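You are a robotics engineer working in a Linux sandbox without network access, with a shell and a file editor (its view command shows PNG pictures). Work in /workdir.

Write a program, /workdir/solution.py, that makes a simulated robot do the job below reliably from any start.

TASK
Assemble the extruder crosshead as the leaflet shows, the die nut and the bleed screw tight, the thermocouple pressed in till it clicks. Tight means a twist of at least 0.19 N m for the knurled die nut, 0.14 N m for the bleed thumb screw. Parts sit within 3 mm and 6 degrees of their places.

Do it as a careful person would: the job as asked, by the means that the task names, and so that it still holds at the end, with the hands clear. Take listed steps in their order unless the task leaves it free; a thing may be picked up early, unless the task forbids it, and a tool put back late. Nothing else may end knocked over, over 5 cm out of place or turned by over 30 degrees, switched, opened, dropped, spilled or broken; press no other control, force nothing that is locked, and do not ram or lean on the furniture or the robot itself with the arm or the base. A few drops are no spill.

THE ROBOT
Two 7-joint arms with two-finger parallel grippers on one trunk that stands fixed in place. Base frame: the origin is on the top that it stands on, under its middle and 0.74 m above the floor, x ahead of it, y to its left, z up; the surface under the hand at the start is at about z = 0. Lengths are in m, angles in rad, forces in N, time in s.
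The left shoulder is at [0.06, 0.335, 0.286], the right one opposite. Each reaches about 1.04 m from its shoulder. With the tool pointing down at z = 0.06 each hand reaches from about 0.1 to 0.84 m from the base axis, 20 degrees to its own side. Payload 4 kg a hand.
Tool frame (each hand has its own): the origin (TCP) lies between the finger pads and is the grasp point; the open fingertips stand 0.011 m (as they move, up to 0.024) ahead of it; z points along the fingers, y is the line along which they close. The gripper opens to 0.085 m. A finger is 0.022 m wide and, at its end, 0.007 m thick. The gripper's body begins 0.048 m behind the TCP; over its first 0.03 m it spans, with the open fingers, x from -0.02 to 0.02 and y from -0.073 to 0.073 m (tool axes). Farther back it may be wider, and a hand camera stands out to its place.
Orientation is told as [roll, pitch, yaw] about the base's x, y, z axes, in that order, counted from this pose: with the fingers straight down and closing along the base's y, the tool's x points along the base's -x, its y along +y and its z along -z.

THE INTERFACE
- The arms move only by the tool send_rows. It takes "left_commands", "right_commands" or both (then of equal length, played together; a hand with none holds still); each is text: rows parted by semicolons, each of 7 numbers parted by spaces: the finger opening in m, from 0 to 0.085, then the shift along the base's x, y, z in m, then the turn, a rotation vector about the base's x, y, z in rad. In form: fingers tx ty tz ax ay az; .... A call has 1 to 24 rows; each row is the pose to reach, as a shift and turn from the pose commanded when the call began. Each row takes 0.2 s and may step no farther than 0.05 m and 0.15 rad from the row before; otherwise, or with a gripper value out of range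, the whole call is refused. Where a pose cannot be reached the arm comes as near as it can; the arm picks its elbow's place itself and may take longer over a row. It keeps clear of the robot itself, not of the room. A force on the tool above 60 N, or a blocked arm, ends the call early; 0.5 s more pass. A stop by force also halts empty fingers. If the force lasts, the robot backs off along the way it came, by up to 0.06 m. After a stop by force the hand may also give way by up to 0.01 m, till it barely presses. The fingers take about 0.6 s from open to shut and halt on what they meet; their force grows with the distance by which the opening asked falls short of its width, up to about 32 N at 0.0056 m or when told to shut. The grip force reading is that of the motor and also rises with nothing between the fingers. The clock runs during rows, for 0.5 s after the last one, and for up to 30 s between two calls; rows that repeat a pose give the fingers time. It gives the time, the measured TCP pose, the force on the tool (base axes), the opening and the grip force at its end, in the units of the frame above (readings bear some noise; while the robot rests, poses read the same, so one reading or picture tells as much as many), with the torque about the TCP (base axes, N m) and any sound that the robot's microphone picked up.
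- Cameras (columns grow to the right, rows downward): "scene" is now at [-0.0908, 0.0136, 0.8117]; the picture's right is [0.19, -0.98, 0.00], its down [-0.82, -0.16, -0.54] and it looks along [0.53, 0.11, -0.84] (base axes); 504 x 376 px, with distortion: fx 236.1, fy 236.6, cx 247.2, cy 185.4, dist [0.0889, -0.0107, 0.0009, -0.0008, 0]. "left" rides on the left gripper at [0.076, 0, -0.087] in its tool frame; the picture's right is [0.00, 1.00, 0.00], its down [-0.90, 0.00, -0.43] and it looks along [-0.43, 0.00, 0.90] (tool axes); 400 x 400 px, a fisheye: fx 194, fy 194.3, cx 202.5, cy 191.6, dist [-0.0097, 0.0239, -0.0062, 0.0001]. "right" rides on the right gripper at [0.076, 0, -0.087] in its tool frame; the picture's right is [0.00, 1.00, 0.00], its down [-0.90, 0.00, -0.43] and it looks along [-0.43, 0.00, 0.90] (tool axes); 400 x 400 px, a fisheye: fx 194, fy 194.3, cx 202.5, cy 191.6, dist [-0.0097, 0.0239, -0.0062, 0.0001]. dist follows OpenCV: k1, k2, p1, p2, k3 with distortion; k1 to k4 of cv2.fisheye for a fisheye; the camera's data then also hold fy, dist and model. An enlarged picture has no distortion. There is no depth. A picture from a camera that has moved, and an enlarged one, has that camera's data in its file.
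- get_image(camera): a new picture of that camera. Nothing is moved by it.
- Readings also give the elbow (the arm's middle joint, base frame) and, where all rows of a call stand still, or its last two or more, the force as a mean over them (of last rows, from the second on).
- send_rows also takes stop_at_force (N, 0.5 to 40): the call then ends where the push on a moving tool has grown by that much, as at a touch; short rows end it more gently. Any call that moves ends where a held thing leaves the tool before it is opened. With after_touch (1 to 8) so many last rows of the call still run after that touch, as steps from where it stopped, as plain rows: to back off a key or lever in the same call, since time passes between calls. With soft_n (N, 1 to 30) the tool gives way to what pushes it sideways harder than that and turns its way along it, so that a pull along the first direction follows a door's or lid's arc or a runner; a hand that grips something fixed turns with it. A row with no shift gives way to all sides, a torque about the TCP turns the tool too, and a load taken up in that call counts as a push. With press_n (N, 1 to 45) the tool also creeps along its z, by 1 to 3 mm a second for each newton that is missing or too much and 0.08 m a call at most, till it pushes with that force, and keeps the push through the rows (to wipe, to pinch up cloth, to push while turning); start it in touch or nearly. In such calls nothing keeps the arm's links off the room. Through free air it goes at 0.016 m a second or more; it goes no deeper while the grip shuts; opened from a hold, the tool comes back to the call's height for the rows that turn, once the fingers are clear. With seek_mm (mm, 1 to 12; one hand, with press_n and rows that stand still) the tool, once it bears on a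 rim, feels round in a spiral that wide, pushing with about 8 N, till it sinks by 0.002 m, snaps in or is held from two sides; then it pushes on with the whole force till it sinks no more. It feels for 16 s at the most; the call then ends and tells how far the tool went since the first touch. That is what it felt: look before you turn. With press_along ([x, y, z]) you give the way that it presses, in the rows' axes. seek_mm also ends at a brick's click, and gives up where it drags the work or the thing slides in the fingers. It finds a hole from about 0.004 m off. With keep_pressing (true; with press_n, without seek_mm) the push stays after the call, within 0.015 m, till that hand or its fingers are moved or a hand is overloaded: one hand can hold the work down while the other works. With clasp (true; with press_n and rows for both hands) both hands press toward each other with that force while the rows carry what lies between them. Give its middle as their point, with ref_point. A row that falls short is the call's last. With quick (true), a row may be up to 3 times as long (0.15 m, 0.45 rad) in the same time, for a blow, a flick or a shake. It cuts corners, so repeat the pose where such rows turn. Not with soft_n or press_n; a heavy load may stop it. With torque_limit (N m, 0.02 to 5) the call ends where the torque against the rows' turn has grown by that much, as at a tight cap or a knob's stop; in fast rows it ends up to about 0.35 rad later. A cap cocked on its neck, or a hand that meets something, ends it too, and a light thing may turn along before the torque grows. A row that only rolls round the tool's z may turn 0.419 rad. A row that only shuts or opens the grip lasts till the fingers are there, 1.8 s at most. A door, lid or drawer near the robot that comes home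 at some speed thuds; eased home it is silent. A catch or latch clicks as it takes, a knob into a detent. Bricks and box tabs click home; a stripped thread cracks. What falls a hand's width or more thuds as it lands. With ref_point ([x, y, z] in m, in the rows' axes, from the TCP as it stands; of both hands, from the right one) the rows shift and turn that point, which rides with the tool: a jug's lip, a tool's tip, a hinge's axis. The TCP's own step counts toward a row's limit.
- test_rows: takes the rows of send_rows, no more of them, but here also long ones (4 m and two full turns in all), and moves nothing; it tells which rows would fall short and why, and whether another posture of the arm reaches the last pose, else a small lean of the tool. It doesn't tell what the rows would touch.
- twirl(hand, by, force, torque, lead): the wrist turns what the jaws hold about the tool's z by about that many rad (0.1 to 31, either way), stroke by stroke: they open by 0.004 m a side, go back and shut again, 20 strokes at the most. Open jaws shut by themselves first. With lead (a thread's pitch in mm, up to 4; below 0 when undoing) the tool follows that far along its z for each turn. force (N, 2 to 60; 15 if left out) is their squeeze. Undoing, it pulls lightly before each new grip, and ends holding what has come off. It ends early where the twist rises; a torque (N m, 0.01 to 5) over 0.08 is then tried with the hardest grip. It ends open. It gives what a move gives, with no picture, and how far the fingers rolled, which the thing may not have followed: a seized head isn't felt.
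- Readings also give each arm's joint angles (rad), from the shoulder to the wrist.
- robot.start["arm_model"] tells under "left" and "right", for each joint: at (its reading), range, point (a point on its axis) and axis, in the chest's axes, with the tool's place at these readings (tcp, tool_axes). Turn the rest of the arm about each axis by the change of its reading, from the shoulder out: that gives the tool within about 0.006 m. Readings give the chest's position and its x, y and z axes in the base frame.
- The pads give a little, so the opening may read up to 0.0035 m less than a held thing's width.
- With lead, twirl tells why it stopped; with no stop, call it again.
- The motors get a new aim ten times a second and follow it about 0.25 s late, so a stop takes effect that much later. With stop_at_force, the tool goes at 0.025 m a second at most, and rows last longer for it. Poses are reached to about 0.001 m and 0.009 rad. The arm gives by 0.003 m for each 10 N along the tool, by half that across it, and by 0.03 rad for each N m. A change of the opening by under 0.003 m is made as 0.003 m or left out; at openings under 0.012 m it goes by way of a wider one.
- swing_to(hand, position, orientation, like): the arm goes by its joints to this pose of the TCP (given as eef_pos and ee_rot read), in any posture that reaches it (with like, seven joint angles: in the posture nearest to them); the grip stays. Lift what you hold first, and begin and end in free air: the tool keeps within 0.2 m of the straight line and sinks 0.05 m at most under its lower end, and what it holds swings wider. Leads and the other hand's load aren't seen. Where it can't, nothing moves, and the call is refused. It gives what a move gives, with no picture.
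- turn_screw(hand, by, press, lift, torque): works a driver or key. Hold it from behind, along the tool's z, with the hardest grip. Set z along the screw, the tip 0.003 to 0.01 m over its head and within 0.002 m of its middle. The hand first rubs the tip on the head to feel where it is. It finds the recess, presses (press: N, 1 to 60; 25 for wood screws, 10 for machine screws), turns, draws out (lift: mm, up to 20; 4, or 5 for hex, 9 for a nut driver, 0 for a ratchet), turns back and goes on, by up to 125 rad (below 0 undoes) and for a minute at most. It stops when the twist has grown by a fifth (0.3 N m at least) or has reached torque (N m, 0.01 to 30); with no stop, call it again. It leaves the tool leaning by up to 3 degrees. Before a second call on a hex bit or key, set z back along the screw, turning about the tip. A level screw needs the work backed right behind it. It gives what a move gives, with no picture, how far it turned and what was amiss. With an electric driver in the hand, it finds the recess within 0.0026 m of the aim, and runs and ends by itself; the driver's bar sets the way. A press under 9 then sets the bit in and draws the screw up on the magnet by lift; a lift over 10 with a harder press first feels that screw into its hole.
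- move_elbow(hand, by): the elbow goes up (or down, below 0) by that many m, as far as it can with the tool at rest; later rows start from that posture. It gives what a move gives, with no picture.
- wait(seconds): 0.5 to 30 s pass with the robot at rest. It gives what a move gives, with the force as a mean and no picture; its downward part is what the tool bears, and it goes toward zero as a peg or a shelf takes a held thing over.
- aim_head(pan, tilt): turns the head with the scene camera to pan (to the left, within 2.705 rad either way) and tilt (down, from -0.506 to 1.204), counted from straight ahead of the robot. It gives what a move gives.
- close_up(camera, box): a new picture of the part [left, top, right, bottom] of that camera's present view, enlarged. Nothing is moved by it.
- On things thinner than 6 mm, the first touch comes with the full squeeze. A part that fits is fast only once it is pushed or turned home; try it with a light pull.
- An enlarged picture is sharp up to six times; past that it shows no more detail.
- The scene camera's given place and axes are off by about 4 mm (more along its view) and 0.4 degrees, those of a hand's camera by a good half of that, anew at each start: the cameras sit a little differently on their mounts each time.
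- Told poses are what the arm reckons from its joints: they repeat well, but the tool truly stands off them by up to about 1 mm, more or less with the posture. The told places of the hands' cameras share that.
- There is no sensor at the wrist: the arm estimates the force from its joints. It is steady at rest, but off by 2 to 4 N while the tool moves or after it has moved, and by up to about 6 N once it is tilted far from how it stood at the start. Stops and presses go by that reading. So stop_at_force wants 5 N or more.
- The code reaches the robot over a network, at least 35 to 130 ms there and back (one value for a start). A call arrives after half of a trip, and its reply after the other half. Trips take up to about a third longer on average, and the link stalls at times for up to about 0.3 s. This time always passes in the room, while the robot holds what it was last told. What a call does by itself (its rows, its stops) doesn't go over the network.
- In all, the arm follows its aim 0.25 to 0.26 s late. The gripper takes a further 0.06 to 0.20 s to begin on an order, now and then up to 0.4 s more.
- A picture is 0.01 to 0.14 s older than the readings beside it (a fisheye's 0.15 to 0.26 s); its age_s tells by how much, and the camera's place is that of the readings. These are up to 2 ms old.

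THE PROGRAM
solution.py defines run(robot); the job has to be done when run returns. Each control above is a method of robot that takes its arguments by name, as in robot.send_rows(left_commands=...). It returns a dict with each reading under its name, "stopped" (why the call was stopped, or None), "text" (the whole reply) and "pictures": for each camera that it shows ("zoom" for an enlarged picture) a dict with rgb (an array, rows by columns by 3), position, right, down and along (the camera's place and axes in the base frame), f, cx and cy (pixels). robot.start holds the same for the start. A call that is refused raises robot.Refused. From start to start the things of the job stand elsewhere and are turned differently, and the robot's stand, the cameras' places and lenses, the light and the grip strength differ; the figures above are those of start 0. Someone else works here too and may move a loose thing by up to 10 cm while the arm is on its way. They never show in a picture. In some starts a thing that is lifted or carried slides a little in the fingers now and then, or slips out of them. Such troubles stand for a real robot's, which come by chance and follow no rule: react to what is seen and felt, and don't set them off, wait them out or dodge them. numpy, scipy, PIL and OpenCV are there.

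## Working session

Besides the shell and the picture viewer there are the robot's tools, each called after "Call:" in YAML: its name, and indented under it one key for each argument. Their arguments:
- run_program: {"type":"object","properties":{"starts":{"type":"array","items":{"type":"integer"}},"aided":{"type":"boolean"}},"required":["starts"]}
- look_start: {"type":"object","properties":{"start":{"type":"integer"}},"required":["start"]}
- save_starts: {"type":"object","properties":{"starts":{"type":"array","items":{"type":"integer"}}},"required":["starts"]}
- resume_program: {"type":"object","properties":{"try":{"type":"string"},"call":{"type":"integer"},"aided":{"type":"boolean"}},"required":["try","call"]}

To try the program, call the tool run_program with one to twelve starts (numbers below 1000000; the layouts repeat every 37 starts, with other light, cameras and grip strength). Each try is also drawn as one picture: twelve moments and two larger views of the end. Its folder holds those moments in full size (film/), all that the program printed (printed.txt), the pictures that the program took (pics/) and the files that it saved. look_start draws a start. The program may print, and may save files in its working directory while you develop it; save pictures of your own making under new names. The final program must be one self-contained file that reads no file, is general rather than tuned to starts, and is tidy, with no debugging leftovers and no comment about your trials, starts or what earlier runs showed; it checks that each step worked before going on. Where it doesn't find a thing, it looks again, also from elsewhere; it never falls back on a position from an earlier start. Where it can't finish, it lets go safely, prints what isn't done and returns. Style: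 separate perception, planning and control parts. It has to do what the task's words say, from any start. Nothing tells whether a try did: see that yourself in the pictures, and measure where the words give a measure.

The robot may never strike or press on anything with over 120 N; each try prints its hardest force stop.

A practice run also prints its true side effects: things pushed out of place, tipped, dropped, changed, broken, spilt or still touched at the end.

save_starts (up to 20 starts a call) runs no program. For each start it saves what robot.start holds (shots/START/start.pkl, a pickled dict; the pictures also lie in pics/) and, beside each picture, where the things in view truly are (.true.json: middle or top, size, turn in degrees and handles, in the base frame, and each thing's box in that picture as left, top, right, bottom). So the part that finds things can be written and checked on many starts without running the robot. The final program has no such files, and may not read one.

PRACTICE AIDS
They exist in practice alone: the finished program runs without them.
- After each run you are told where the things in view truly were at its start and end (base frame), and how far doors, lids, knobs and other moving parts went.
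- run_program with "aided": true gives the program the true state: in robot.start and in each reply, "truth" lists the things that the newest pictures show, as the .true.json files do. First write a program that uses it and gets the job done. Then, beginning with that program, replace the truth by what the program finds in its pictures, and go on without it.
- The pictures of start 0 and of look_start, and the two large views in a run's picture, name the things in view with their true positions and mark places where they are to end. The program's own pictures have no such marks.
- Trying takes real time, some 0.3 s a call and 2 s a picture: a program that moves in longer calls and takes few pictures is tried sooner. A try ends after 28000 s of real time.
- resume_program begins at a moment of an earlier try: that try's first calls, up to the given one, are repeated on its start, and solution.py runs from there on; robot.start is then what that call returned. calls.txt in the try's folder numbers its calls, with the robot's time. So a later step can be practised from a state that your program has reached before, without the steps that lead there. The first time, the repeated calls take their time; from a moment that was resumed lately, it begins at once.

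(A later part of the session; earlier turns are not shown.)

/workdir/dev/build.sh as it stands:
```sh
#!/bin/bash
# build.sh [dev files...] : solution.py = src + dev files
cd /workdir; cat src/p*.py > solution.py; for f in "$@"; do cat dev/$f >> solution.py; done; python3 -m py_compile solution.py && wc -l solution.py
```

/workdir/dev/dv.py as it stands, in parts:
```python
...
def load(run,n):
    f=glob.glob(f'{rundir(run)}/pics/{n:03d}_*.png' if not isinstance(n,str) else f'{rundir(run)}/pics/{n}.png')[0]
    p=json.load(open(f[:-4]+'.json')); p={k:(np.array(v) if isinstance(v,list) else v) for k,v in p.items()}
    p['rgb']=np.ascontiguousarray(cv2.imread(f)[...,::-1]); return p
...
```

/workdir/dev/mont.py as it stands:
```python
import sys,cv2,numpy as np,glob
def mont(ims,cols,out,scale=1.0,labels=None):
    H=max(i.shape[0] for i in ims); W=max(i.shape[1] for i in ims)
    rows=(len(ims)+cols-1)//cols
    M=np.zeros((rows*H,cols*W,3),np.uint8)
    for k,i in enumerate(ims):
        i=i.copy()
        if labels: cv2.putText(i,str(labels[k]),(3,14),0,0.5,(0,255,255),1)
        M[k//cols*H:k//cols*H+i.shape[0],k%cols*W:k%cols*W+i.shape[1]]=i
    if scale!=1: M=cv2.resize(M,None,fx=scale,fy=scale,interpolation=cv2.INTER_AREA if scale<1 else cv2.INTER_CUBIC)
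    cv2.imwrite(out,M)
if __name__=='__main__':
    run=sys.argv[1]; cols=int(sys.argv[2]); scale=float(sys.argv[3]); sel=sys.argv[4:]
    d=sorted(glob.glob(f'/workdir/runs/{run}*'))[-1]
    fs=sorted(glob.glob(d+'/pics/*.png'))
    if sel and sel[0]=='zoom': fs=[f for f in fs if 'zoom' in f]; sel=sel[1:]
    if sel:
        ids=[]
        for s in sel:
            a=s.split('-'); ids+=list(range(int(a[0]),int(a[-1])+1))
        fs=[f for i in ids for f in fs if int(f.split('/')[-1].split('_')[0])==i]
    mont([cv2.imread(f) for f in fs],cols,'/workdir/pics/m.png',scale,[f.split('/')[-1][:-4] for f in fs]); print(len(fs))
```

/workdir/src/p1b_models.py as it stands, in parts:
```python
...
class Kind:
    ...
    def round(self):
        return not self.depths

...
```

```bash
cd /workdir; cat dev/logx.py dev/x2.py dev/fake.py dev/dv.py dev/train.py dev/x1.py
```

```text
# ---- dev logging
import time, pickle, traceback, resource
np.set_printoptions(precision=4,suppress=True,linewidth=200)
if 'REPLAY' not in globals():
    LOG=open('log.txt','w'); REC=open('replies.pkl','wb')
    def log(*a): print(*a,file=LOG,flush=True)
else: REC=None
_call=Rig.call; NC=[0]
def _slim(r):
    r=dict(r)
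    if r.get('pictures'): r['pictures']={k:{a:b for a,b in p.items() if a!='rgb'} for k,p in r['pictures'].items()}
    return r
_init=Rig.__init__
def _init2(self,robot):
    if REC: pickle.dump(('start',{},_slim(robot.start)),REC); REC.flush()
    _init(self,robot)
Rig.__init__=_init2
def _logged(self,name,**k):
    h=k.get('hand') or ('left' if 'left_commands' in k else 'right' if 'right_commands' in k else None)
    opts={a:b for a,b in k.items() if a not in('left_commands','right_commands','hand','position','orientation','like')}
    NC[0]+=1
    try: r=_call(self,name,**k)
    except self.robot.Refused as e:
        if REC: pickle.dump((name,k,str(e)),REC); REC.flush()
        NC[0]-=1; log('  #%d'%NC[0],name,h,'REFUSED',e,self.joints[h].round(2) if h else '',np.round(k.get('like',0),2)); raise
    if REC: pickle.dump((name,k,_slim(r)),REC); REC.flush()
    if h:
        extra=np.round(self.joints[h]-k['like'],2) if 'like' in k else self.joints[h].round(2)
        log('  #%d'%NC[0],'%.1f'%r['time_s'],name,h[0],opts or '',(self.tool(h)[:3,3]*1000).round(1),'w%.1f'%(self.width(h)*1000),'F',self.force(h).round(1),'q',extra)
        known=('time_s','left_','right_','chest','head','left j','right j')
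        for l in r['text'].split('\n'):
            if l.strip() and not l.startswith(known): log('      |',l[:200])
    else: log('  #%d'%NC[0],name,opts)
    return r
Rig.call=_logged
def show(p): return '%s%s t%d q%.2f'%(p.kind.name.split()[-1][:4],(p.middle*1000).round().astype(int),np.degrees(np.arccos(np.clip(p.axis[2],-1,1))),p.quality)
_update=Scene.update
def _update2(self,view):
    a=list(self.loose); t=time.process_time(); _update(self,view)
    log('    update %.1fs'%(time.process_time()-t),'-',[show(p) for p in a if p not in self.loose],'+',[show(p) for p in self.loose if p not in a])
Scene.update=_update2
_cal=calibrate
def calibrate(c,v):
    r=_cal(c,v); log('CAL',r[0].pose[:2,3],np.degrees(np.arctan2(r[0].pose[1,0],r[0].pose[0,0])).round(2),'was',c.pose[:2,3],{h:(len(v[h]),(m[:3,3]*1000).round(1),np.degrees(Rotation.from_matrix(m[:3,:3]).as_rotvec()).round(2)) for h,m in r[1].items()},r[2]); return r
_hm=head_mount
def head_mount(v,b):
    m=_hm(v,b); log('HEAD',(m[:3,3]*1000).round(1),np.degrees(Rotation.from_matrix(m[:3,:3]).as_rotvec()).round(2)); return m
def usage(): return 'cpu %.0fs mem %dMB'%(time.process_time(),resource.getrusage(resource.RUSAGE_SELF).ru_maxrss/1024)
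def run(robot):
    rig=Rig(robot)
    try:
        scene=find_bench(rig); planner=Planner(rig.arms,scene); pilot=Pilot(rig,planner); look=Lookout(rig,pilot,planner,scene)
        look.begin(); log(usage()); look.survey(); log(usage()); look.search(KINDS,3)
        log('LOOSE',[show(p) for p in scene.loose]); print('missing',[k.name for k in scene.missing()],len(scene.loose),usage())
        pickle.dump((scene.crosshead.pose,scene.leaflet and scene.leaflet.pose,rig.mounts),open('bench.pkl','wb'))
        for p in scene.loose[1::4]: look.look_at(p.middle); rig.close_up(min(HANDS,key=lambda h:rig.tool(h)[2,3]),p.middle,.12)
    except Exception: log(traceback.format_exc()); print(traceback.format_exc()[-300:])
"""kinematic stand-in for smoke tests: start pictures of a shot, crude renderings"""
from train import *
class Refused(Exception): pass
class Fake:
    Refused=Refused
    def __init__(s,n):
        s.start,T=shot(n); S=s.start; s.arms={h:Arm(S['arm_model'][h],np.array(S['chest position'])) for h in HANDS}
        s.q={h:np.array(S[h+'_joint angles']) for h in HANDS}; s.w={h:.085 for h in HANDS}; s.t=0
        X=pickle.load(open('/workdir/dev/bench0.pkl','rb'))[n][0]
        s.bodies=[Body(CROSSHEAD,X),Body(RACK,X@RACK_PLACE),trueleaf(T),Body(WALL,X)]+[truepart(t) for t in T if t['name']!='leaflet']
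    def reply(s,**k):
        r=dict(time_s=s.t,stopped=None,text='',pictures={},**k)
        for h in HANDS:
            P=s.arms[h].tool_pose(s.q[h]); r.update({h+'_eef_pos':P[:3,3],h+'_ee_rot':Rotation.from_matrix(P[:3,:3]@FINGERS_DOWN).as_euler('xyz'),h+'_width':s.w[h],h+'_wrist_force':[0,0,0],h+'_joint angles':s.q[h]})
        return r
    def swing_to(s,hand,like,**k): s.t+=.7+3.2*np.abs(like-s.q[hand]).max(); s.q[hand]=np.array(like); return s.reply()
    def send_rows(s,left_commands=None,right_commands=None,**k):
        h='left' if left_commands else 'right'; rows=np.array([r.split() for r in (left_commands or right_commands).split(';')],float); P=s.arms[h].tool_pose(s.q[h])
        for r in rows: s.q[h]=s.arms[h].follow(s.q[h],frame(P[:3,3]+r[1:4],Rotation.from_rotvec(r[4:]).as_matrix()@P[:3,:3]))[0][0]
        s.w[h]=r[0]; s.t+=.5+.2*len(rows); return s.reply()
    def wait(s,seconds): return s.reply()
    def aim_head(s,pan,tilt): return s.reply()
    def get_image(s,camera): r=s.reply(); r['pictures']={camera:s.start['pictures'][camera]}; return r
    def close_up(s,camera,box):
        p=s.start['pictures'][camera]; v=View(p); P=v.told if camera=='scene' else s.arms[camera].tool_pose(s.q[camera])@HAND_CAMERA; z=v.size[0]/(box[2]-box[0])
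        pic=dict(rgb=p['rgb'],position=P[:3,3],right=P[:3,0],down=P[:3,1],along=P[:3,2],f=p['f']*z,cx=(p['cx']-box[0])*z,cy=(p['cy']-box[1])*z); v=View(pic)
        px=np.stack(np.meshgrid(*map(np.arange,v.size)),-1); rays=unit(np.dstack([(px-v.centre)/v.focal,np.ones(px.shape[:2])])@P[:3,:3].T)
        D=np.full(px.shape[:2],9.); t=np.zeros(px.shape[:2]+(3,))
        for b in s.bodies:
            d,L=looks_of(b,v.eye,rays)
            for l in np.unique(L[L>=0]): t[(L==l)&(d<D)]=TINTS[MATERIALS[l//2]][l%2][:3]
            D=np.minimum(D,d)
        t+=(4.7,-.15,-.19); g=t[...,0]-(t[...,1]+t[...,2])/3
        pic['rgb']=np.uint8(np.clip(np.exp(np.dstack([g+t[...,1],g,g+t[...,2]]))-10,0,255)); r=s.reply(); r['pictures']={'zoom':pic}; return r
REPLAY=1; log=print
exec(open('/workdir/dev/logx.py').read())
if __name__=='__main__':
    exec(open(sys.argv[1]).read()); os.chdir('/tmp'); run(Fake(int(sys.argv[2])))
import sys,os,re,glob,json,pickle,time; sys.path.insert(0,'/workdir/dev')
for _f in sorted(glob.glob('/workdir/src/p*.py')): exec(compile(open(_f).read(),_f,'exec'))
from mont import mont
np.set_printoptions(precision=4,suppress=True,linewidth=170)
def rundir(run): 
    g=glob.glob(f'/workdir/runs/{run}')+sorted(glob.glob(f'/workdir/runs/{run}*')); return g[0]
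def load(run,n):
    f=glob.glob(f'{rundir(run)}/pics/{n:03d}_*.png' if not isinstance(n,str) else f'{rundir(run)}/pics/{n}.png')[0]
    p=json.load(open(f[:-4]+'.json')); p={k:(np.array(v) if isinstance(v,list) else v) for k,v in p.items()}
    p['rgb']=np.ascontiguousarray(cv2.imread(f)[...,::-1]); return p
def zooms(run): return sorted(int(f.split('/')[-1].split('_')[0]) for f in glob.glob(f'{rundir(run)}/pics/*zoom.png'))
def shot(s):
    S=pickle.load(open(f'/workdir/shots/{s}/start.pkl','rb')); T={}
    for c in ['scene','left','right']:
        for t in json.load(open(f'/workdir/shots/{s}/pics/000_{c}.true.json'))['things']: T[(t['name'],tuple(t['centre']))]=t
    return S,list(T.values())
def overlay(view,bodies,screens=(),scale=1,gamma=0.7,crop=None):
    im=(255*(view.rgb[...,::-1]/255.)**gamma).astype(np.uint8); im=cv2.resize(im,None,fx=scale,fy=scale,interpolation=cv2.INTER_CUBIC); allp=[]
    for b in bodies:
        o=Outline(view,b,screens,0); off,w=o.matches()
        for p,f,k in zip(o.pixels,off,w):
            q=(p+0.5)*scale-0.5; allp.append(q); cv2.circle(im,(int(q[0]*16),int(q[1]*16)),12,(0,255,0) if abs(f)<1.3 and k>0.2 else (0,0,255),-1,cv2.LINE_AA,4)
    if crop and allp:
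        a=np.array(allp); lo=np.maximum(a.min(0)-15,0).astype(int); hi=(a.max(0)+15).astype(int); im=im[lo[1]:hi[1],lo[0]:hi[0]]; k=crop/max(im.shape[:2]); im=cv2.resize(im,None,fx=k,fy=k,interpolation=cv2.INTER_AREA)
    return im
def rectify(v,o,u,w,ur,vr,s=8,grid=5,gamma=0.7):
    U,V=np.meshgrid(np.arange(ur[0]*s,ur[1]*s)/s,np.arange(vr[1]*s,vr[0]*s,-1)/s)
    X=np.array(o)+(U[...,None]*np.array(u)+V[...,None]*np.array(w))/1000
    im=cv2.remap(np.ascontiguousarray(v.rgb[...,::-1]),v.project(X).astype(np.float32),None,cv2.INTER_CUBIC)
    im=(255*(im/255.)**gamma).astype(np.uint8); ov=im.copy()
    if grid:
      for a in range(-(-ur[0]//grid)*grid,ur[1],grid):
        x=int((a-ur[0])*s); cv2.line(ov,(x,0),(x,9999),(255,255,0),1)
        if a%(2*grid)==0: [cv2.putText(i,str(a),(x-6,im.shape[0]-4),0,0.4,(0,0,255),1) for i in (im,ov)]
      for a in range(-(-vr[0]//grid)*grid,vr[1],grid):
        y=int((vr[1]-a)*s); cv2.line(ov,(0,y),(9999,y),(255,255,0),1)
        if a%(2*grid)==0: [cv2.putText(i,str(a),(2,y+4),0,0.4,(0,0,255),1) for i in (im,ov)]
    return cv2.addWeighted(im,0.75,ov,0.25,0)
def dimfit(make,par,free,items,reaches,pose_spread,cams=0):
    """dev: fit model dimensions. items: list of (view, camkey, posekey); pose_spread: {posekey:(pose,spread6)}"""
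    pk=list(pose_spread); ck=sorted({c for _,c,_ in items if c is not None}); par=dict(par)
    poses={k:v[0] for k,v in pose_spread.items()}; mounts={c:np.eye(4) for c in ck}; mounts[None]=np.eye(4)
    acc=np.zeros(6*len(pk)+6*len(ck)+len(free))
    sp=np.r_[np.concatenate([pose_spread[k][1] for k in pk]),np.tile([.002]*3+[.004]*3,len(ck)),[2.0]*len(free)]
    for reach in reaches:
        sh=make(par); lines=[]
        for v,c,k in items: v.pose=v.told@mounts[c]; lines.append(Outline(v,Body(sh,poses[k]),getattr(v,'screens',()),reach))
        off,w=map(np.concatenate,zip(*(l.matches() for l in lines))); scale=np.concatenate([np.full(len(l.points),max(.5,l.reach/4)) for l in lines])
        J=np.zeros((len(off),len(sp))); i0=0
        alt=[make({**par,f:par[f]+0.02}) for f in free]
        for l,(v,c,k) in zip(lines,items):
            s=slice(i0,i0+len(l.points)); i0=s.stop
            if not len(l.points): continue
            def d(pts,P,C): return ((v.project(placed(P,pts),C)-l.pixels)*l.normals).sum(1)
            for j in range(6):
                e=np.zeros(6); a=6*pk.index(k)+j; e[j]=sp[a]*.01; J[s,a]=d(l.points,nudged(poses[k],e),v.pose)/.01
                if c is not None: a=6*len(pk)+6*ck.index(c)+j; e[j]=sp[a]*.01; J[s,a]=d(l.points,poses[k],nudged(v.pose,e))/.01
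            from scipy.spatial import cKDTree
            eye=local(poses[k],v.eye); spc=max(4*l.grain,.8*MM)
            for j,a in enumerate(alt):
                p,t=a.edges(eye,spc); i=cKDTree(p).query(l.points)[1]; dd=p[i]-l.points; dd-=t[i]*(dd*t[i]).sum(1)[:,None]
                dd[np.linalg.norm(dd,axis=1)>5e-5]=0
                J[s,len(sp)-len(free)+j]=d(l.points+dd,poses[k],v.pose)/.01
        ch=np.zeros(len(sp))
        for _ in range(8):
            r=off-J@ch; tr=0.1*w/(scale**2+r**2)/(1+(r/(3*scale))**2); H=J.T*tr@J+np.eye(len(sp)); ch=np.linalg.solve(H,J.T*tr@off-acc/sp)
        ch*=sp; acc+=ch
        for i,k in enumerate(pk): poses[k]=nudged(poses[k],ch[6*i:6*i+6])
        for i,c in enumerate(ck): mounts[c]=nudged(mounts[c],ch[6*len(pk)+6*i:][:6])
        for i,f in enumerate(free): par[f]+=ch[len(sp)-len(free)+i]
    sd=np.sqrt(np.diag(np.linalg.inv(H)))*sp
    print('rms px',np.sqrt(np.median(r[w>.5]**2)),' '.join('%s=%.2f(%.2f)'%(f,par[f],sd[len(sp)-len(free)+i]) for i,f in enumerate(free)))
    for v,c,k in items: v.pose=v.told@mounts[c]
    return par,poses,mounts
KEY=dict(zip(['heater','slide','thermo','screw','flow','tip','cup','extrusion','ring','nut'],KINDS))
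def truepart(t):
    for k,kind in KEY.items():
        if k in t['name']:
            R=turn(EZ,np.radians(t['yaw']))@turn(EY,np.radians(t['tilt'])); c=np.array(t['centre'],float)
            P=frame(c-R[:,2]*kind.height/2,R)
            if t['foot_top_z'][0]<0.002: P[2,3]-=placed(P,kind.shape.skin(.002))[:,2].min()
            return Part(kind.shape,P,kind)
def trueleaf(T):
    L=[t for t in T if t['name']=='leaflet'][0]; return Body(LEAFLET,frame([*L['centre'][:2],0],turn(EZ,np.radians(L['yaw']))))
from dv import *
def gather(acc,view,body,screens,grain=None):
    g=grain or max(view.pixel_size(body.middle),0.0007); half=int(1.1*body.shape.radius/g)+1
    if half>150: g*=half/150; half=150
    p=Patch(view,square(view,body.middle,g,half),screens); L=looks_of(body,view.eye,p.rays)
    for k in np.unique(L[L>=0]):
        m=(cv2.erode(np.uint8(L==k),np.ones((3,3)))>0)&p.open
        t=p.tints[m]
        if len(t)>=3: acc.setdefault(k,[]).append(t[np.random.randint(len(t),size=min(len(t),30))])
def table(acc):
    T={}
    for i,m in enumerate(MATERIALS):
        r=[]
        for u in (0,1):
            a=acc.get(2*i+u) or acc.get(2*i+1-u); t=np.vstack(a); md=np.median(t,0); sp=np.maximum((np.percentile(t,88,axis=0)-np.percentile(t,12,axis=0))/2.35,[.15,.03,.03])
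            r.append(tuple(float(x) for x in np.r_[md,sp].round(2)))
        T[m]=tuple(r)
    return T
def write(T):
    s=open('/workdir/src/p3_match.py').read(); a=s.index('TINTS = {'); b=s.index('MAT_SPREADS =')
    s=s[:a]+'TINTS = {\n'+',\n'.join(f'    "{m}": {v}' for m,v in T.items())+'}\n'+s[b:]; open('/workdir/src/p3_match.py','w').write(s); print(s[a:s.index('MAT_SPREADS =')])
def robot_bodies(S):
    B=[TRUNK]
    for h in HANDS: B+=Arm(S['arm_model'][h],np.array(S['chest position'])).bodies(np.array(S[h+'_joint angles']),.085)
    return B
if __name__=='__main__':
    acc={}
    par,poses,mounts=pickle.load(open('/tmp/xh2.pkl','rb'))
    for r,P in poses.items():
        for n in zooms(r)[:15:3]: gather(acc,View(load(r,n)),Body(CROSSHEAD,P),[])
        for n in zooms(r)[15:18]: gather(acc,View(load(r,n)),Body(RACK,P@frame((-.2846,-.007,0))),[])
    for s in range(37):
        S,T=shot(s); B=robot_bodies(S)
        for c in ('scene','left','right'):
            v=View(S['pictures'][c]); gather(acc,v,trueleaf(T),B)
            if c!='scene':
                for t in T:
                    if t['name']!='leaflet': gather(acc,v,truepart(t),B+[trueleaf(T)],v.pixel_size(np.array(t['centre']))*.8)
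    print({k:len(v) for k,v in acc.items()}); write(table(acc))
def run(robot):
    rig=Rig(robot); T=robot.start['truth']
    x,y,a={0:(.2498,-.0612,-89.78)}[0]
    sc=Scene(Body(CROSSHEAD,frame((x,y,0),turn(EZ,np.radians(a))))); sc.seen[:]=True
    L=[t for t in T if t['name']=='leaflet'][0]; sc.leaflet=Body(LEAFLET,frame([*L['centre'][:2],0],turn(EZ,np.radians(L['yaw']))))
    sc.loose=[truepart(t) for t in T if t['name']!='leaflet']; pl=Planner(rig.arms,sc)
    def travel(h,q,pts,part=None):
        if np.abs(q-rig.joints[h]).max()<0.06: return
        r=pl.space(h,rig.joints[other(h)],part).route(rig.joints[h],q,pts)
        for q in r or [q]:
            if not rig.swing(h,q):
                q0=rig.joints[h]; rig.move(h,*[rig.arms[h].tool_pose(q0+(q-q0)*s) for s in np.linspace(.1,1,10)])
    def park(h): travel(h,pl.parked(h,rig.joints),hand_points(85))
    def truth(kind,near):
        c=[t for t in rig.readings['truth'] if t['name']!='leaflet' and truepart(t).kind is kind]
        if c: t=min(c,key=lambda t:level_distance(t['centre'],near)); log('TRUTH',t); return truepart(t)
    for h in HANDS: park(h)
    rig.call('wait',seconds=.5)
    for h in HANDS: rig.call('get_image',camera=h)
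    rig.call('get_image',camera='scene')
    for seat in SEATS:
      try:
        kind=seat.kind; log('=====',kind.name); p=[p for p in sc.loose if p.kind is kind][0]
        leg=pl.leg(p,seat,rig.joints); h=leg.hand; g=leg.grip; log('leg',h,g.pitch,g.pose[:3,3],leg.target.enclosed)
        park(other(h)); rig.fingers(h,g.opening(TAKING_GAP)*MM)
        travel(h,leg.pick.joints,hand_points(g.opening(TAKING_GAP)))
        rig.move(h,leg.pick.hover,rest=2); rig.close_up(h,p.middle,.13)
        p2=truth(kind,p.middle); d=p2.middle-p.middle
        if np.linalg.norm(d)>.002: rig.move(h,shifted(leg.pick.hover,d)); log('MOVED',d)
        tool=shifted(leg.pick.tool,d); way=unit(leg.pick.hover[:3,3]-leg.pick.tool[:3,3])
        rig.move(h,shifted(tool,way*.02)); rig.move(h,tool,stop_at_force=10)
        rig.fingers(h,0); held=Grip(inverse(p2.pose)@rig.tool(h),g.width)
        rig.move(h,shifted(tool,way*.01),shifted(leg.pick.hover,d)); sc.loose.remove(p)
        st=pl.seat_station(seat,pl.spaces(rig.joints)); b=min(st.stops(h,g),key=lambda s:s.cost+effort(rig.joints[h],s.joints))
        travel(h,b.joints,np.vstack([hand_points(g.opening(0)),local(g.pose,p.shape.skin(.006))]))
        home=b.tool@inverse(g.pose)
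        if kind.round:
            sp=[home@frame(axes=turn(EZ,a))@held.pose for a in np.radians(np.arange(0,360,1))]; goal=min(sp,key=lambda P:np.linalg.norm(rotation_between(P,b.tool)))
        else: goal=min([home@frame(axes=turn(EZ,a))@held.pose for a in (0,np.pi)],key=lambda P:np.linalg.norm(rotation_between(P,b.tool)))
        def above(): return ((rig.tool(h)[:3,3]-goal[:3,3])*1000).round(1)
        rig.move(h,shifted(goal,EZ*(seat.clear+8)*MM),rest=2); rig.close_up(h,home[:3,3]+EZ*(seat.clear+10)*MM,.12); log('hover',above(),rotation_between(goal,rig.tool(h))); truth(kind,home[:3,3])
        r=rig.move(h,shifted(goal,-EZ*8*MM),stop_at_force=8); log('descent',above(),'mouth',seat.mouth)
        if above()[2]>seat.mouth-3 and not seat.twist:
            rig.stay(h,3,press_n=12,seek_mm=4,press_along=[0,0,-1]); log('seek',above())
            r=rig.move(h,shifted(rig.tool(h),-EZ*(above()[2]+8)*MM),stop_at_force=8); log('descent2',above())
        if kind is THERMOCOUPLE:
            for f in (12,20,30): rig.stay(h,8,press_n=f,press_along=[0,0,-1]); log('press',f,above())
        if seat.twist:
            rig.close_up(h,home[:3,3]+EZ*.02,.12); truth(kind,home[:3,3])
            for k in range(8):
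                r=rig.call('twirl',hand=h,by=6.28 if k<2 else 20,force=15,torque=seat.twist,lead=seat.lead); log('twirl',above(),rotation_between(goal,rig.tool(h)))
                rig.close_up(h,home[:3,3]+EZ*.02,.12); truth(kind,home[:3,3])
                if 'tight' in r['text'] or 'twist' in r['text'].split('left_eef')[0] and k>1: break
            rig.asked[h]=g.opening(LEAVING_GAP)*MM
        rig.fingers(h,g.opening(LEAVING_GAP)*MM)
        rig.move(h,shifted(rig.tool(h),EZ*.06),rest=2); rig.close_up(h,home[:3,3]+EZ*.04,.13); t=truth(kind,home[:3,3])
        if t: log('RESULT',kind.name,(local(sc.crosshead.pose,t.pose[:3,3])*1000).round(1))
        sc.fitted.append(st.part)
      except Exception: log(traceback.format_exc())
    park(h)
```

```bash
cd /workdir; dev/build.sh logx.py x2.py; free -m
```

```text
1818 solution.py
               total        used        free      shared  buff/cache   available
Mem:            3984         317        3568          13         317        3667
Swap:              0           0           0
```

Call:
run_program:
  starts: [0,1,2]
  aided: true

```text
start 0: the program ran to its end; ended at 97 s after 50 calls; force stops 0; side effects: none; picture: runs/010_start0/film.png
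truly, at the start (base frame, m): cartridge heater middle [0.715, -0.029, 0.033], turned 92.0 degrees; cartridge heater middle [0.629, -0.115, 0.033], turned -79.0 degrees; cartridge heater middle [0.795, 0.188, 0.033], turned 115.0 degrees; cartridge heater middle [0.446, -0.015, 0.033], turned 71.0 degrees; screen slide middle [0.705, 0.204, 0.032], turned 119.0 degrees; flow cartridge middle [0.244, 0.252, 0.034], turned -163.0 degrees; guide tip middle [0.585, -0.051, 0.02], turned 128.0 degrees; die cup middle [0.337, -0.038, 0.017], turned -130.0 degrees; extrusion die middle [0.417, 0.226, 0.009], turned 160.0 degrees; thrust ring middle [0.157, -0.013, 0.005], turned 102.0 degrees; knurled die nut middle [0.563, 0.181, 0.032], turned -54.0 degrees; yellow thermocouple middle [0.669, 0.139, 0.008], turned 51.0 degrees; bleed thumb screw middle [0.492, -0.09, 0.016], turned -47.0 degrees; leaflet middle [0.53, -0.258, 0.133], turned -174.0 degrees
truly, at the end (base frame, m): cartridge heater middle [0.629, -0.115, 0.033], turned -79.0 degrees; cartridge heater middle [0.795, 0.188, 0.033], turned 115.0 degrees; cartridge heater middle [0.446, -0.015, 0.033], turned 71.0 degrees; screen slide middle [0.705, 0.204, 0.032], turned 119.0 degrees; flow cartridge middle [0.244, 0.252, 0.034], turned -163.0 degrees; guide tip middle [0.585, -0.051, 0.02], turned 128.0 degrees; die cup middle [0.337, -0.038, 0.017], turned -130.0 degrees; extrusion die middle [0.417, 0.226, 0.009], turned 160.0 degrees; thrust ring middle [0.157, -0.013, 0.005], turned 102.0 degrees; knurled die nut middle [0.563, 0.181, 0.032], turned -54.0 degrees; yellow thermocouple middle [0.669, 0.139, 0.008], turned 51.0 degrees; bleed thumb screw middle [0.492, -0.09, 0.016], turned -47.0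 degrees; leaflet middle [0.53, -0.258, 0.133], turned -174.0 degrees
missing [] 13 cpu 20s mem 172MB

start 1: the program ran to its end; ended at 105 s after 52 calls; force stops 0; side effects: none; picture: runs/010_start1/film.png
truly, at the start (base frame, m): cartridge heater middle [0.345, 0.536, 0.033], turned -55.0 degrees; cartridge heater middle [0.327, 0.43, 0.033], turned 83.0 degrees; cartridge heater middle [0.44, 0.126, 0.033], turned 160.0 degrees; cartridge heater middle [0.486, 0.28, 0.033], turned 0.0 degrees; screen slide middle [0.566, 0.226, 0.032], turned 41.0 degrees; flow cartridge middle [0.283, 0.298, 0.034], turned -77.0 degrees; guide tip middle [0.449, 0.177, 0.02], turned -88.0 degrees; die cup middle [0.255, 0.05, 0.017], turned 56.0 degrees; extrusion die middle [0.05, -0.072, 0.009], turned 164.0 degrees; thrust ring middle [0.364, 0.059, 0.005], turned -18.0 degrees; knurled die nut middle [0.257, -0.078, 0.032], turned -155.0 degrees; yellow thermocouple middle [0.563, 0.597, 0.008], turned -24.0 degrees; bleed thumb screw middle [0.608, 0.276, 0.016], turned -56.0 degrees; leaflet middle [0.64, 0.071, 0.133], turned -129.0 degrees
truly, at the end (base frame, m): cartridge heater middle [0.345, 0.536, 0.033], turned -55.0 degrees; cartridge heater middle [0.327, 0.43, 0.033], turned 83.0 degrees; cartridge heater middle [0.44, 0.126, 0.033], turned 160.0 degrees; cartridge heater middle [0.486, 0.28, 0.033], turned 0.0 degrees; screen slide middle [0.566, 0.226, 0.032], turned 41.0 degrees; flow cartridge middle [0.283, 0.298, 0.034], turned -77.0 degrees; guide tip middle [0.449, 0.177, 0.02], turned -88.0 degrees; die cup middle [0.255, 0.05, 0.017], turned 56.0 degrees; extrusion die middle [0.05, -0.072, 0.009], turned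 164.0 degrees; thrust ring middle [0.364, 0.059, 0.005], turned -18.0 degrees; knurled die nut middle [0.257, -0.078, 0.032], turned -155.0 degrees; yellow thermocouple middle [0.563, 0.597, 0.008], turned -24.0 degrees; bleed thumb screw middle [0.608, 0.276, 0.016], turned -56.0 degrees; leaflet middle [0.64, 0.071, 0.133], turned -129.0 degrees
missing [] 13 cpu 24s mem 176MB

start 2: the program ran to its end; ended at 125 s after 65 calls; force stops 0; side effects: none; picture: runs/010_start2/film.png
truly, at the start (base frame, m): cartridge heater middle [0.425, 0.275, 0.033], turned -18.0 degrees; cartridge heater middle [0.303, 0.082, 0.033], turned -129.0 degrees; cartridge heater middle [0.147, 0.352, 0.033], turned 116.0 degrees; cartridge heater middle [0.371, -0.101, 0.033], turned 50.0 degrees; screen slide middle [0.378, 0.141, 0.032], turned 89.0 degrees; flow cartridge middle [0.126, 0.046, 0.034], turned -96.0 degrees; guide tip middle [0.412, -0.045, 0.02], turned 172.0 degrees; die cup middle [0.14, -0.255, 0.017], turned 51.0 degrees; extrusion die middle [0.433, -0.222, 0.009], turned 88.0 degrees; thrust ring middle [0.226, -0.253, 0.005], turned -113.0 degrees; knurled die nut middle [0.305, -0.232, 0.032], turned 149.0 degrees; yellow thermocouple middle [0.113, -0.031, 0.008], turned 31.0 degrees; bleed thumb screw middle [0.134, -0.089, 0.016], turned -173.0 degrees; leaflet middle [0.56, 0.022, 0.133], turned -89.0 degrees
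truly, at the end (base frame, m): cartridge heater middle [0.425, 0.275, 0.033], turned -18.0 degrees; cartridge heater middle [0.303, 0.082, 0.033], turned -129.0 degrees; cartridge heater middle [0.147, 0.352, 0.033], turned 116.0 degrees; cartridge heater middle [0.371, -0.101, 0.033], turned 50.0 degrees; screen slide middle [0.378, 0.141, 0.032], turned 89.0 degrees; flow cartridge middle [0.126, 0.046, 0.034], turned -96.0 degrees; guide tip middle [0.412, -0.045, 0.02], turned 172.0 degrees; die cup middle [0.14, -0.255, 0.017], turned 51.0 degrees; extrusion die middle [0.433, -0.222, 0.009], turned 88.0 degrees; thrust ring middle [0.226, -0.253, 0.005], turned -113.0 degrees; knurled die nut middle [0.305, -0.232, 0.032], turned 149.0 degrees; yellow thermocouple middle [0.113, -0.031, 0.008], turned 31.0 degrees; bleed thumb screw middle [0.134, -0.089, 0.016], turned -173.0 degrees; leaflet middle [0.56, 0.022, 0.133], turned -89.0 degrees
missing ['cartridge heater'] 12 cpu 24s mem 192MB
```

```bash
cd /workdir; cut -c1-260 runs/010_start2/log.txt; ls runs/010_start2/pics | head -50 | tr '\n' ' '
```

```text
  #1 3.6 swing_to l  [309.2 537.9 610.1] w85.3 F [-0.7 -1.9  1.4] q [-0.05  0.   -0.02 -0.   -0.03  0.    0.02]
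  #2 11.5 swing_to r  [ 309.8 -539.2  610.2] w85.3 F [ 0.7  0.  -3. ] q [-0.01  0.    0.   -0.   -0.01  0.    0.01]
  #3 aim_head {'pan': -0.12179819895885156, 'tilt': 1.1375209426559942}
  #4 wait {'seconds': 0.5}
  #5 get_image {'camera': 'scene'}
  #6 17.7 swing_to l  [482.6 255.2 406.6] w85.3 F [-0.4  0.5 -0.3] q [-0.05 -0.   -0.05  0.    0.01 -0.   -0.01]
  #7 21.1 swing_to l  [270.2 -40.2 190.1] w85.3 F [ 0.6  0.3 -0.3] q [-0.04  0.   -0.06  0.    0.03 -0.01 -0.03]
  #8 22.3 send_rows l  [270.4 -39.  190. ] w85.3 F [-0.3  0.6 -0.1] q [ 0.81  0.56 -0.06  1.57 -0.26  1.27  2.38]
  #9 close_up {'camera': 'left', 'box': [98, 88, 306, 297]}
  #10 29.1 swing_to l  [259.1 -73.7 187.3] w85.3 F [0.  1.6 0.1] q [ 0.    0.    0.   -0.    0.    0.01  0.  ]
  #11 30.3 send_rows l  [257.9 -74.4 186.7] w85.3 F [-0.4  1.1 -0.8] q [ 1.11  0.44  0.    1.7  -0.01  0.99  0.29]
  #12 close_up {'camera': 'left', 'box': [97, 88, 306, 297]}
  #13 35.9 swing_to l  [285.5 -28.1 187.3] w85.3 F [-0.2 -0.3 -0.9] q [ 0.01  0.    0.02 -0.   -0.01  0.    0.01]
  #14 37.0 send_rows l  [285.2 -27.7 186.8] w85.3 F [ 0.4 -0.4  0. ] q [ 1.03  0.39  0.02  1.78  0.01  0.96 -1.36]
  #15 close_up {'camera': 'left', 'box': [98, 88, 307, 297]}
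  #16 40.1 swing_to l  [487.9 262.9 408.3] w85.3 F [-1.  -1.6 -0.9] q [ 0.05  0.    0.05 -0.01 -0.01  0.01  0.01]
  #17 43.0 swing_to l  [309.8 538.8 610.4] w85.3 F [ 0.  -1.1  0.5] q [ 0.01  0.    0.01 -0.01  0.    0.   -0.  ]
  #18 45.7 swing_to r  [ 464.6 -293.1  372.1] w85.3 F [-0.5  0.1  0.9] q [-0.03  0.   -0.04 -0.    0.01  0.   -0.01]
  #19 47.4 swing_to r  [268.5 -46.4 190.1] w85.3 F [0.8 0.4 0.7] q [-0.01  0.   -0.01  0.    0.    0.   -0.  ]
  #20 49.3 send_rows r  [270.  -45.5 190. ] w85.3 F [ 0.1  0.  -0.2] q [ 0.13  0.49 -0.76  1.86 -0.01  1.05  1.95]
  #21 close_up {'camera': 'right', 'box': [97, 87, 306, 296]}
  #22 55.6 swing_to r  [269.4  -9.3 187.4] w85.3 F [ 0.1  1.  -1.9] q [-0.03  0.   -0.05 -0.    0.02  0.   -0.02]
  #23 56.8 send_rows r  [270.5  -9.9 186.2] w85.3 F [ 0.2  0.1 -0.4] q [ 0.94  0.31 -0.05  1.91  0.01  0.91  0.05]
  #24 close_up {'camera': 'right', 'box': [98, 88, 308, 297]}
  #25 62.4 swing_to r  [278.8 -61.8 186.7] w85.3 F [-0.2  0.8 -0.4] q [ 0.02 -0.    0.03  0.   -0.01 -0.    0.02]
  #26 63.5 send_rows r  [278.8 -61.9 186.6] w85.3 F [-0.2  0.8 -0.3] q [ 0.92  0.24  0.03  2.01  0.    0.89 -1.58]
  #27 close_up {'camera': 'right', 'box': [98, 86, 307, 296]}
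CAL [ 0.2497 -0.0605] -89.82 was [ 0.2521 -0.0583] {'left': (3, array([-2.4,  0.4,  2.8]), array([ 0.08, -0.1 ,  0.07])), 'right': (3, array([ 0.5,  1.4, -2.4]), array([ 0.22,  0.15, -0.06]))} 0.8125548726953468
  #28 68.8 swing_to r  [ 457.6 -292.9  395.6] w85.3 F [ 0.8  0.5 -2.5] q [ 0.15 -0.    0.15  0.    0.    0.01 -0.  ]
  #29 71.9 swing_to r  [ 309.5 -538.8  610.5] w85.3 F [ 0.8  0.3 -2.6] q [ 0.01  0.    0.01 -0.01 -0.    0.    0.  ]
  #30 close_up {'camera': 'scene', 'box': [101, 115, 309, 270]}
HEAD [-0.4 -0.9 -1.1] [-0.16  0.18 -0.25]
cpu 5s mem 131MB
  #31 aim_head {'pan': -0.10002654874357317, 'tilt': 1.14103652274981}
  #32 wait {'seconds': 0.5}
  #33 get_image {'camera': 'scene'}
  #34 close_up {'camera': 'scene', 'box': [179, 151, 327, 262]}
    update 6.1s - [] + ['nut[ 305 -233   32] t0 q2.37', 'cart[126  45  34] t0 q1.56', 'scre[134 -90  15] t0 q2.45', 'cup[ 140 -257   17] t0 q2.20', 'slid[375 141  37] t0 q1.82', 'ther[112 -32   8] t92 q1.52', 'heat[301  82  33] t0 q2.02', 'ring[ 227 -255    4]
  #35 close_up {'camera': 'scene', 'box': [185, 100, 319, 199]}
    update 5.2s - [] + ['cup[201  44  72] t90 q1.38', 'die[ 433 -222    9] t0 q1.83', 'tip[411 -45  20] t0 q2.40', 'heat[ 371 -101   33] t0 q1.56']
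  #36 close_up {'camera': 'scene', 'box': [90, 142, 227, 245]}
    update 1.7s - ['cup[201  44  72] t90 q1.38'] + ['heat[422 275  33] t0 q1.59']
  #37 close_up {'camera': 'scene', 'box': [273, 124, 405, 223]}
    update 1.3s - [] + []
  #38 close_up {'camera': 'scene', 'box': [261, 205, 410, 316]}
    update 0.8s - [] + []
  #39 close_up {'camera': 'scene', 'box': [93, 92, 215, 183]}
    update 0.3s - [] + []
  #40 close_up {'camera': 'scene', 'box': [91, 214, 242, 327]}
    update 0.4s - [] + []
  #41 close_up {'camera': 'scene', 'box': [269, 67, 383, 152]}
    update 0.1s - [] + []
  #42 close_up {'camera': 'scene', 'box': [21, 130, 140, 219]}
    update 0.3s - [] + []
  #43 close_up {'camera': 'scene', 'box': [349, 94, 460, 176]}
    update 0.1s - [] + []
  #44 close_up {'camera': 'scene', 'box': [374, 211, 502, 306]}
    update 0.2s - [] + []
  #45 close_up {'camera': 'scene', 'box': [0, 246, 134, 346]}
    update 0.2s - [] + []
  #46 close_up {'camera': 'scene', 'box': [38, 75, 144, 154]}
    update 0.1s - [] + []
  #47 close_up {'camera': 'scene', 'box': [332, 46, 431, 120]}
    update 0.1s - [] + []
  #48 close_up {'camera': 'scene', 'box': [95, 54, 202, 134]}
    update 0.1s - [] + []
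  #49 close_up {'camera': 'scene', 'box': [267, 37, 370, 114]}
    update 0.1s - [] + []
cpu 23s mem 162MB
  #50 96.5 swing_to r  [ 144.7 -470.7  220.8] w85.3 F [-0.2 -0.9 -0.1] q [-0.08 -0.   -0.08 -0.   -0.   -0.    0.01]
  #51 97.7 send_rows r  [ 146.1 -470.6  220.8] w85.3 F [ 1.3  0.4 -1.3] q [-0.71 -0.01 -0.08  2.25  0.22  1.2  -2.63]
  #52 close_up {'camera': 'right', 'box': [86, 76, 317, 307]}
    update 1.5s - [] + []
LOOSE ['nut[ 305 -233   32] t0 q2.37', 'cart[126  45  34] t0 q1.56', 'scre[134 -90  15] t0 q2.45', 'cup[ 140 -257   17] t0 q2.20', 'slid[375 141  37] t0 q1.82', 'ther[112 -32   8] t92 q1.52', 'heat[301  82  33] t0 q2.02', 'ring[ 227 -255    4] t0 q0.93', 'die[
  #53 101.6 swing_to r  [ 314.7 -290.4  210.3] w85.3 F [ 2.5 -0.4 -2.1] q [-0.02  0.01 -0.03 -0.    0.    0.   -0.01]
  #54 103.9 swing_to r  [164.6  12.1 218.1] w85.3 F [ 0.6 -1.5 -1.4] q [ 0.01 -0.    0.01 -0.   -0.01 -0.    0.01]
  #55 105.0 send_rows r  [165.7  10.8 218.5] w85.3 F [-0.1 -0.4 -0.4] q [ 0.54  0.37 -0.96  1.89  0.35  1.06 -2.35]
  #56 close_up {'camera': 'right', 'box': [86, 77, 317, 307]}
    update 4.6s - [] + []
  #57 close_up {'camera': 'right', 'box': [163, 153, 240, 230]}
  #58 111.6 swing_to r  [160.9 -50.1 192.4] w85.3 F [ 0.2 -0.3 -1.2] q [ 0.04 -0.03  0.07  0.   -0.04 -0.02  0.05]
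  #59 112.7 send_rows r  [160.9 -50.  192.3] w85.3 F [-0.8  1.5  0.1] q [ 0.31  0.31 -1.12  2.1   0.35  0.93 -1.98]
  #60 close_up {'camera': 'right', 'box': [86, 75, 317, 306]}
    update 6.4s - [] + []
  #61 close_up {'camera': 'right', 'box': [163, 152, 240, 229]}
  #62 121.4 swing_to r  [396.6 -44.5 210.5] w85.3 F [ 0.3  1.2 -1.6] q [-0.01  0.01 -0.02  0.    0.01  0.01 -0.01]
  #63 122.5 send_rows r  [396.  -45.5 211.3] w85.3 F [ 0.   1.1 -1.4] q [ 0.22  0.42 -0.91  1.92  0.83  0.94 -1.56]
  #64 close_up {'camera': 'right', 'box': [86, 76, 317, 307]}
    update 2.2s - [] + []
  #65 close_up {'camera': 'right', 'box': [163, 153, 240, 230]}
000_left.json 000_left.png 000_right.json 000_right.png 000_scene.json 000_scene.png 006_scene.json 006_scene.png 011_zoom.json 011_zoom.png 015_zoom.json 015_zoom.png 019_zoom.json 019_zoom.png 027_zoom.json 027_zoom.png 031_zoom.json 031_zoom.png 035_zoom.json 035_zoom.png 039_zoom.json 039_zoom.png 043_scene.json 043_scene.png 044_zoom.json 044_zoom.png 045_zoom.json 045_zoom.png 047_zoom.json 047_zoom.png 049_zoom.json 049_zoom.png 050_zoom.json 050_zoom.png 051_zoom.json 051_zoom.png 052_zoom.json 052_zoom.png 053_zoom.json 053_zoom.png 054_zoom.json 054_zoom.png 055_zoom.json 055_zoom.png 057_zoom.json 057_zoom.png 058_zoom.json 058_zoom.png 059_zoom.json 059_zoom.png 
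```

```bash
cd /workdir; grep -n -A3 "twirl" runs/009*/log.txt | grep -v TRUTH | cut -c1-330 | sed -n 1,40p; cat > /tmp/e.py <<'E'
import sys; sys.path.insert(0,'/workdir/dev')
from dv import *
def replies(d):
    f=open(d+'/replies.pkl','rb'); R=[]
    while 1:
        try: R.append(pickle.load(f))
        except EOFError: return R
E=[]
for d in glob.glob('/workdir/runs/010*'):
    R=replies(d)
    for (n,k,r),(n2,k2,r2) in zip(R,R[1:]):
        if n=='swing_to' and n2=='send_rows' and isinstance(r,dict):
            h=k['hand']; row=np.array(k2[h+'_commands'].split(';')[-1].split(),float)
            e=np.array(r[h+'_eef_pos'])-k['position']; e2=np.array(r2[h+'_eef_pos'])-k['position']-row[1:4]
            E.append(np.r_[e,e2,row[1:4]]*1000)
E=np.array(E); print(E[:10].round(1)); print(np.sqrt((E**2).mean(0)), np.sqrt(((E[:,3:6]-E[:,:3])**2).mean(0)))
E
python3 /tmp/e.py
```

```text
189:  #119 226.4 twirl l {'by': 6.28, 'force': 15, 'torque': 0.19, 'lead': 1.25} [ 250.  -142.5   91.6] w38.7 F [-0.3 -0.9  1.3] q [ 0.73  0.87 -0.82  1.57  0.71  1.02  2.44] 
190-      | fingers rolled: 6.283
191-      | strokes: 3
192:twirl [-0.6  0.2  6.7] [-0.0078  0.0035 -0.0004]
193-  #120 close_up {'camera': 'left', 'box': [118, 134, 286, 302]}
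195:  #121 258.0 twirl l {'by': 6.28, 'force': 15, 'torque': 0.19, 'lead': 1.25} [ 250.1 -142.4   91.1] w38.7 F [-0.3 -0.3  0.3] q [ 0.68  0.91 -0.91  1.58  0.79  1.05  2.37] 
196-      | fingers rolled: 6.283
197-      | strokes: 3
198:twirl [-0.5  0.3  6.2] [-0.0135  0.0072  0.0066]
199-  #122 close_up {'camera': 'left', 'box': [118, 134, 287, 303]}
201:  #123 331.4 twirl l {'by': 20, 'force': 15, 'torque': 0.19, 'lead': 1.25} [ 250.  -142.3   88.7] w38.7 F [-0.6 -0.4  1.1] q [ 0.63  0.98 -1.04  1.57  0.92  1.13  2.82] 
202-      | fingers rolled: 16.232
203-      | strokes: 6
204:twirl [-0.6  0.4  3.8] [-0.0071 -0.0009 -0.5283]
205-  #124 close_up {'camera': 'left', 'box': [117, 135, 288, 306]}
207:  #125 382.9 twirl l {'by': 20, 'force': 15, 'torque': 0.19, 'lead': 1.25} [ 249.9 -142.2   87. ] w38.7 F [-0.2  0.3  0.3] q [ 0.78  0.82 -0.68  1.59  0.6   0.94  1.36] the twist at the wrist rose to the torque asked for
208-      | fingers rolled: 8.762
209-      | strokes: 5
210-      | stopped: the twist at the wrist rose to the torque asked for
211:twirl [-0.7  0.5  2.1] [-0.0166  0.0166  1.1586]
212-  #126 close_up {'camera': 'left', 'box': [115, 135, 288, 308]}
214:  #127 394.4 twirl l {'by': 20, 'force': 15, 'torque': 0.19, 'lead': 1.25} [ 250.  -142.2   86.8] w38.7 F [-0.4 -0.2  1.9] q [ 0.78  0.82 -0.69  1.59  0.6   0.94  1.4 ] the twist at the wrist rose to the torque asked for
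215-      | fingers rolled: 0.035
216-      | strokes: 2
217-      | stopped: the twist at the wrist rose to the torque asked for
218:twirl [-0.6  0.5  1.9] [-0.0161  0.0168  1.1166]
219-  #128 close_up {'camera': 'left', 'box': [115, 135, 288, 308]}
221:  #129 406.0 twirl l {'by': 20, 'force': 15, 'torque': 0.19, 'lead': 1.25} [ 250.  -142.2   86.7] w38.7 F [-0.3 -0.2  0.7] q [ 0.78  0.83 -0.7   1.58  0.61  0.94  1.43] the twist at the wrist rose to the torque asked for
222-      | fingers rolled: 0.035
223-      | strokes: 2
224-      | stopped: the twist at the wrist rose to the torque asked for
225:twirl [-0.6  0.5  1.8] [-0.0149  0.0166  1.0837]
226-  #130 close_up {'camera': 'left', 'box': [115, 135, 288, 309]}
228:  #131 417.5 twirl l {'by': 20, 'force': 15, 'torque': 0.19, 'lead': 1.25} [ 249.8 -142.2   86.6] w38.5 F [-0.6  0.   1. ] q [ 0.77  0.83 -0.7   1.58  0.61  0.95  1.45] the twist at the wrist rose to the torque asked for
229-      | fingers rolled: 0.0
230-      | strokes: 2
231-      | stopped: the twist at the wrist rose to the torque asked for
232:twirl [-0.8  0.5  1.7] [-0.0127  0.018   1.0627]
233-  #132 close_up {'camera': 'left', 'box': [115, 136, 288, 309]}
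235:  #133 429.6 twirl l {'by': 20, 'force': 15, 'torque': 0.19, 'lead': 1.25} [ 250.2 -142.3   86.8] w39.2 F [-1.  -0.2  1.3] q [ 0.75  0.85 -0.74  1.58  0.65  0.97  1.58] the twist at the wrist rose to the torque asked for
[[-0.1 -0.4  0.2 -0.   0.5  0.3  0.1  0.4 -0.2]
 [ 0.6  0.4  0.4  0.1  0.1  0.1 -0.6 -0.4 -0.4]
 [ 0.4 -0.2  0.4  0.5  0.1  0.2 -0.4  0.2 -0.4]
 [-0.7 -0.4  0.2  0.1  0.   0.3  0.7  0.4 -0.2]
 [-0.4  0.4  0.5  0.3  0.3 -0.3  0.4 -0.4 -0.5]
 [-0.3  0.4 -0.2 -0.5  0.7 -0.6  0.2 -0.4  0.2]
 [-0.6  0.1  0.1  0.2  0.4  0.2  0.6 -0.2 -0.1]
 [-0.5  0.6 -0.   0.  -0.   0.4  0.6 -0.6  0. ]
 [ 0.  -0.  -0.   0.1  0.1 -0.1 -0.   0.   0. ]
 [ 0.5  0.3 -0.3  0.4 -0.5  0.1 -0.5 -0.3  0.3]]
[0.3781 0.3288 0.3706 0.2878 0.3255 0.3447 0.3778 0.329  0.3707] [0.3971 0.3684 0.3803]
```

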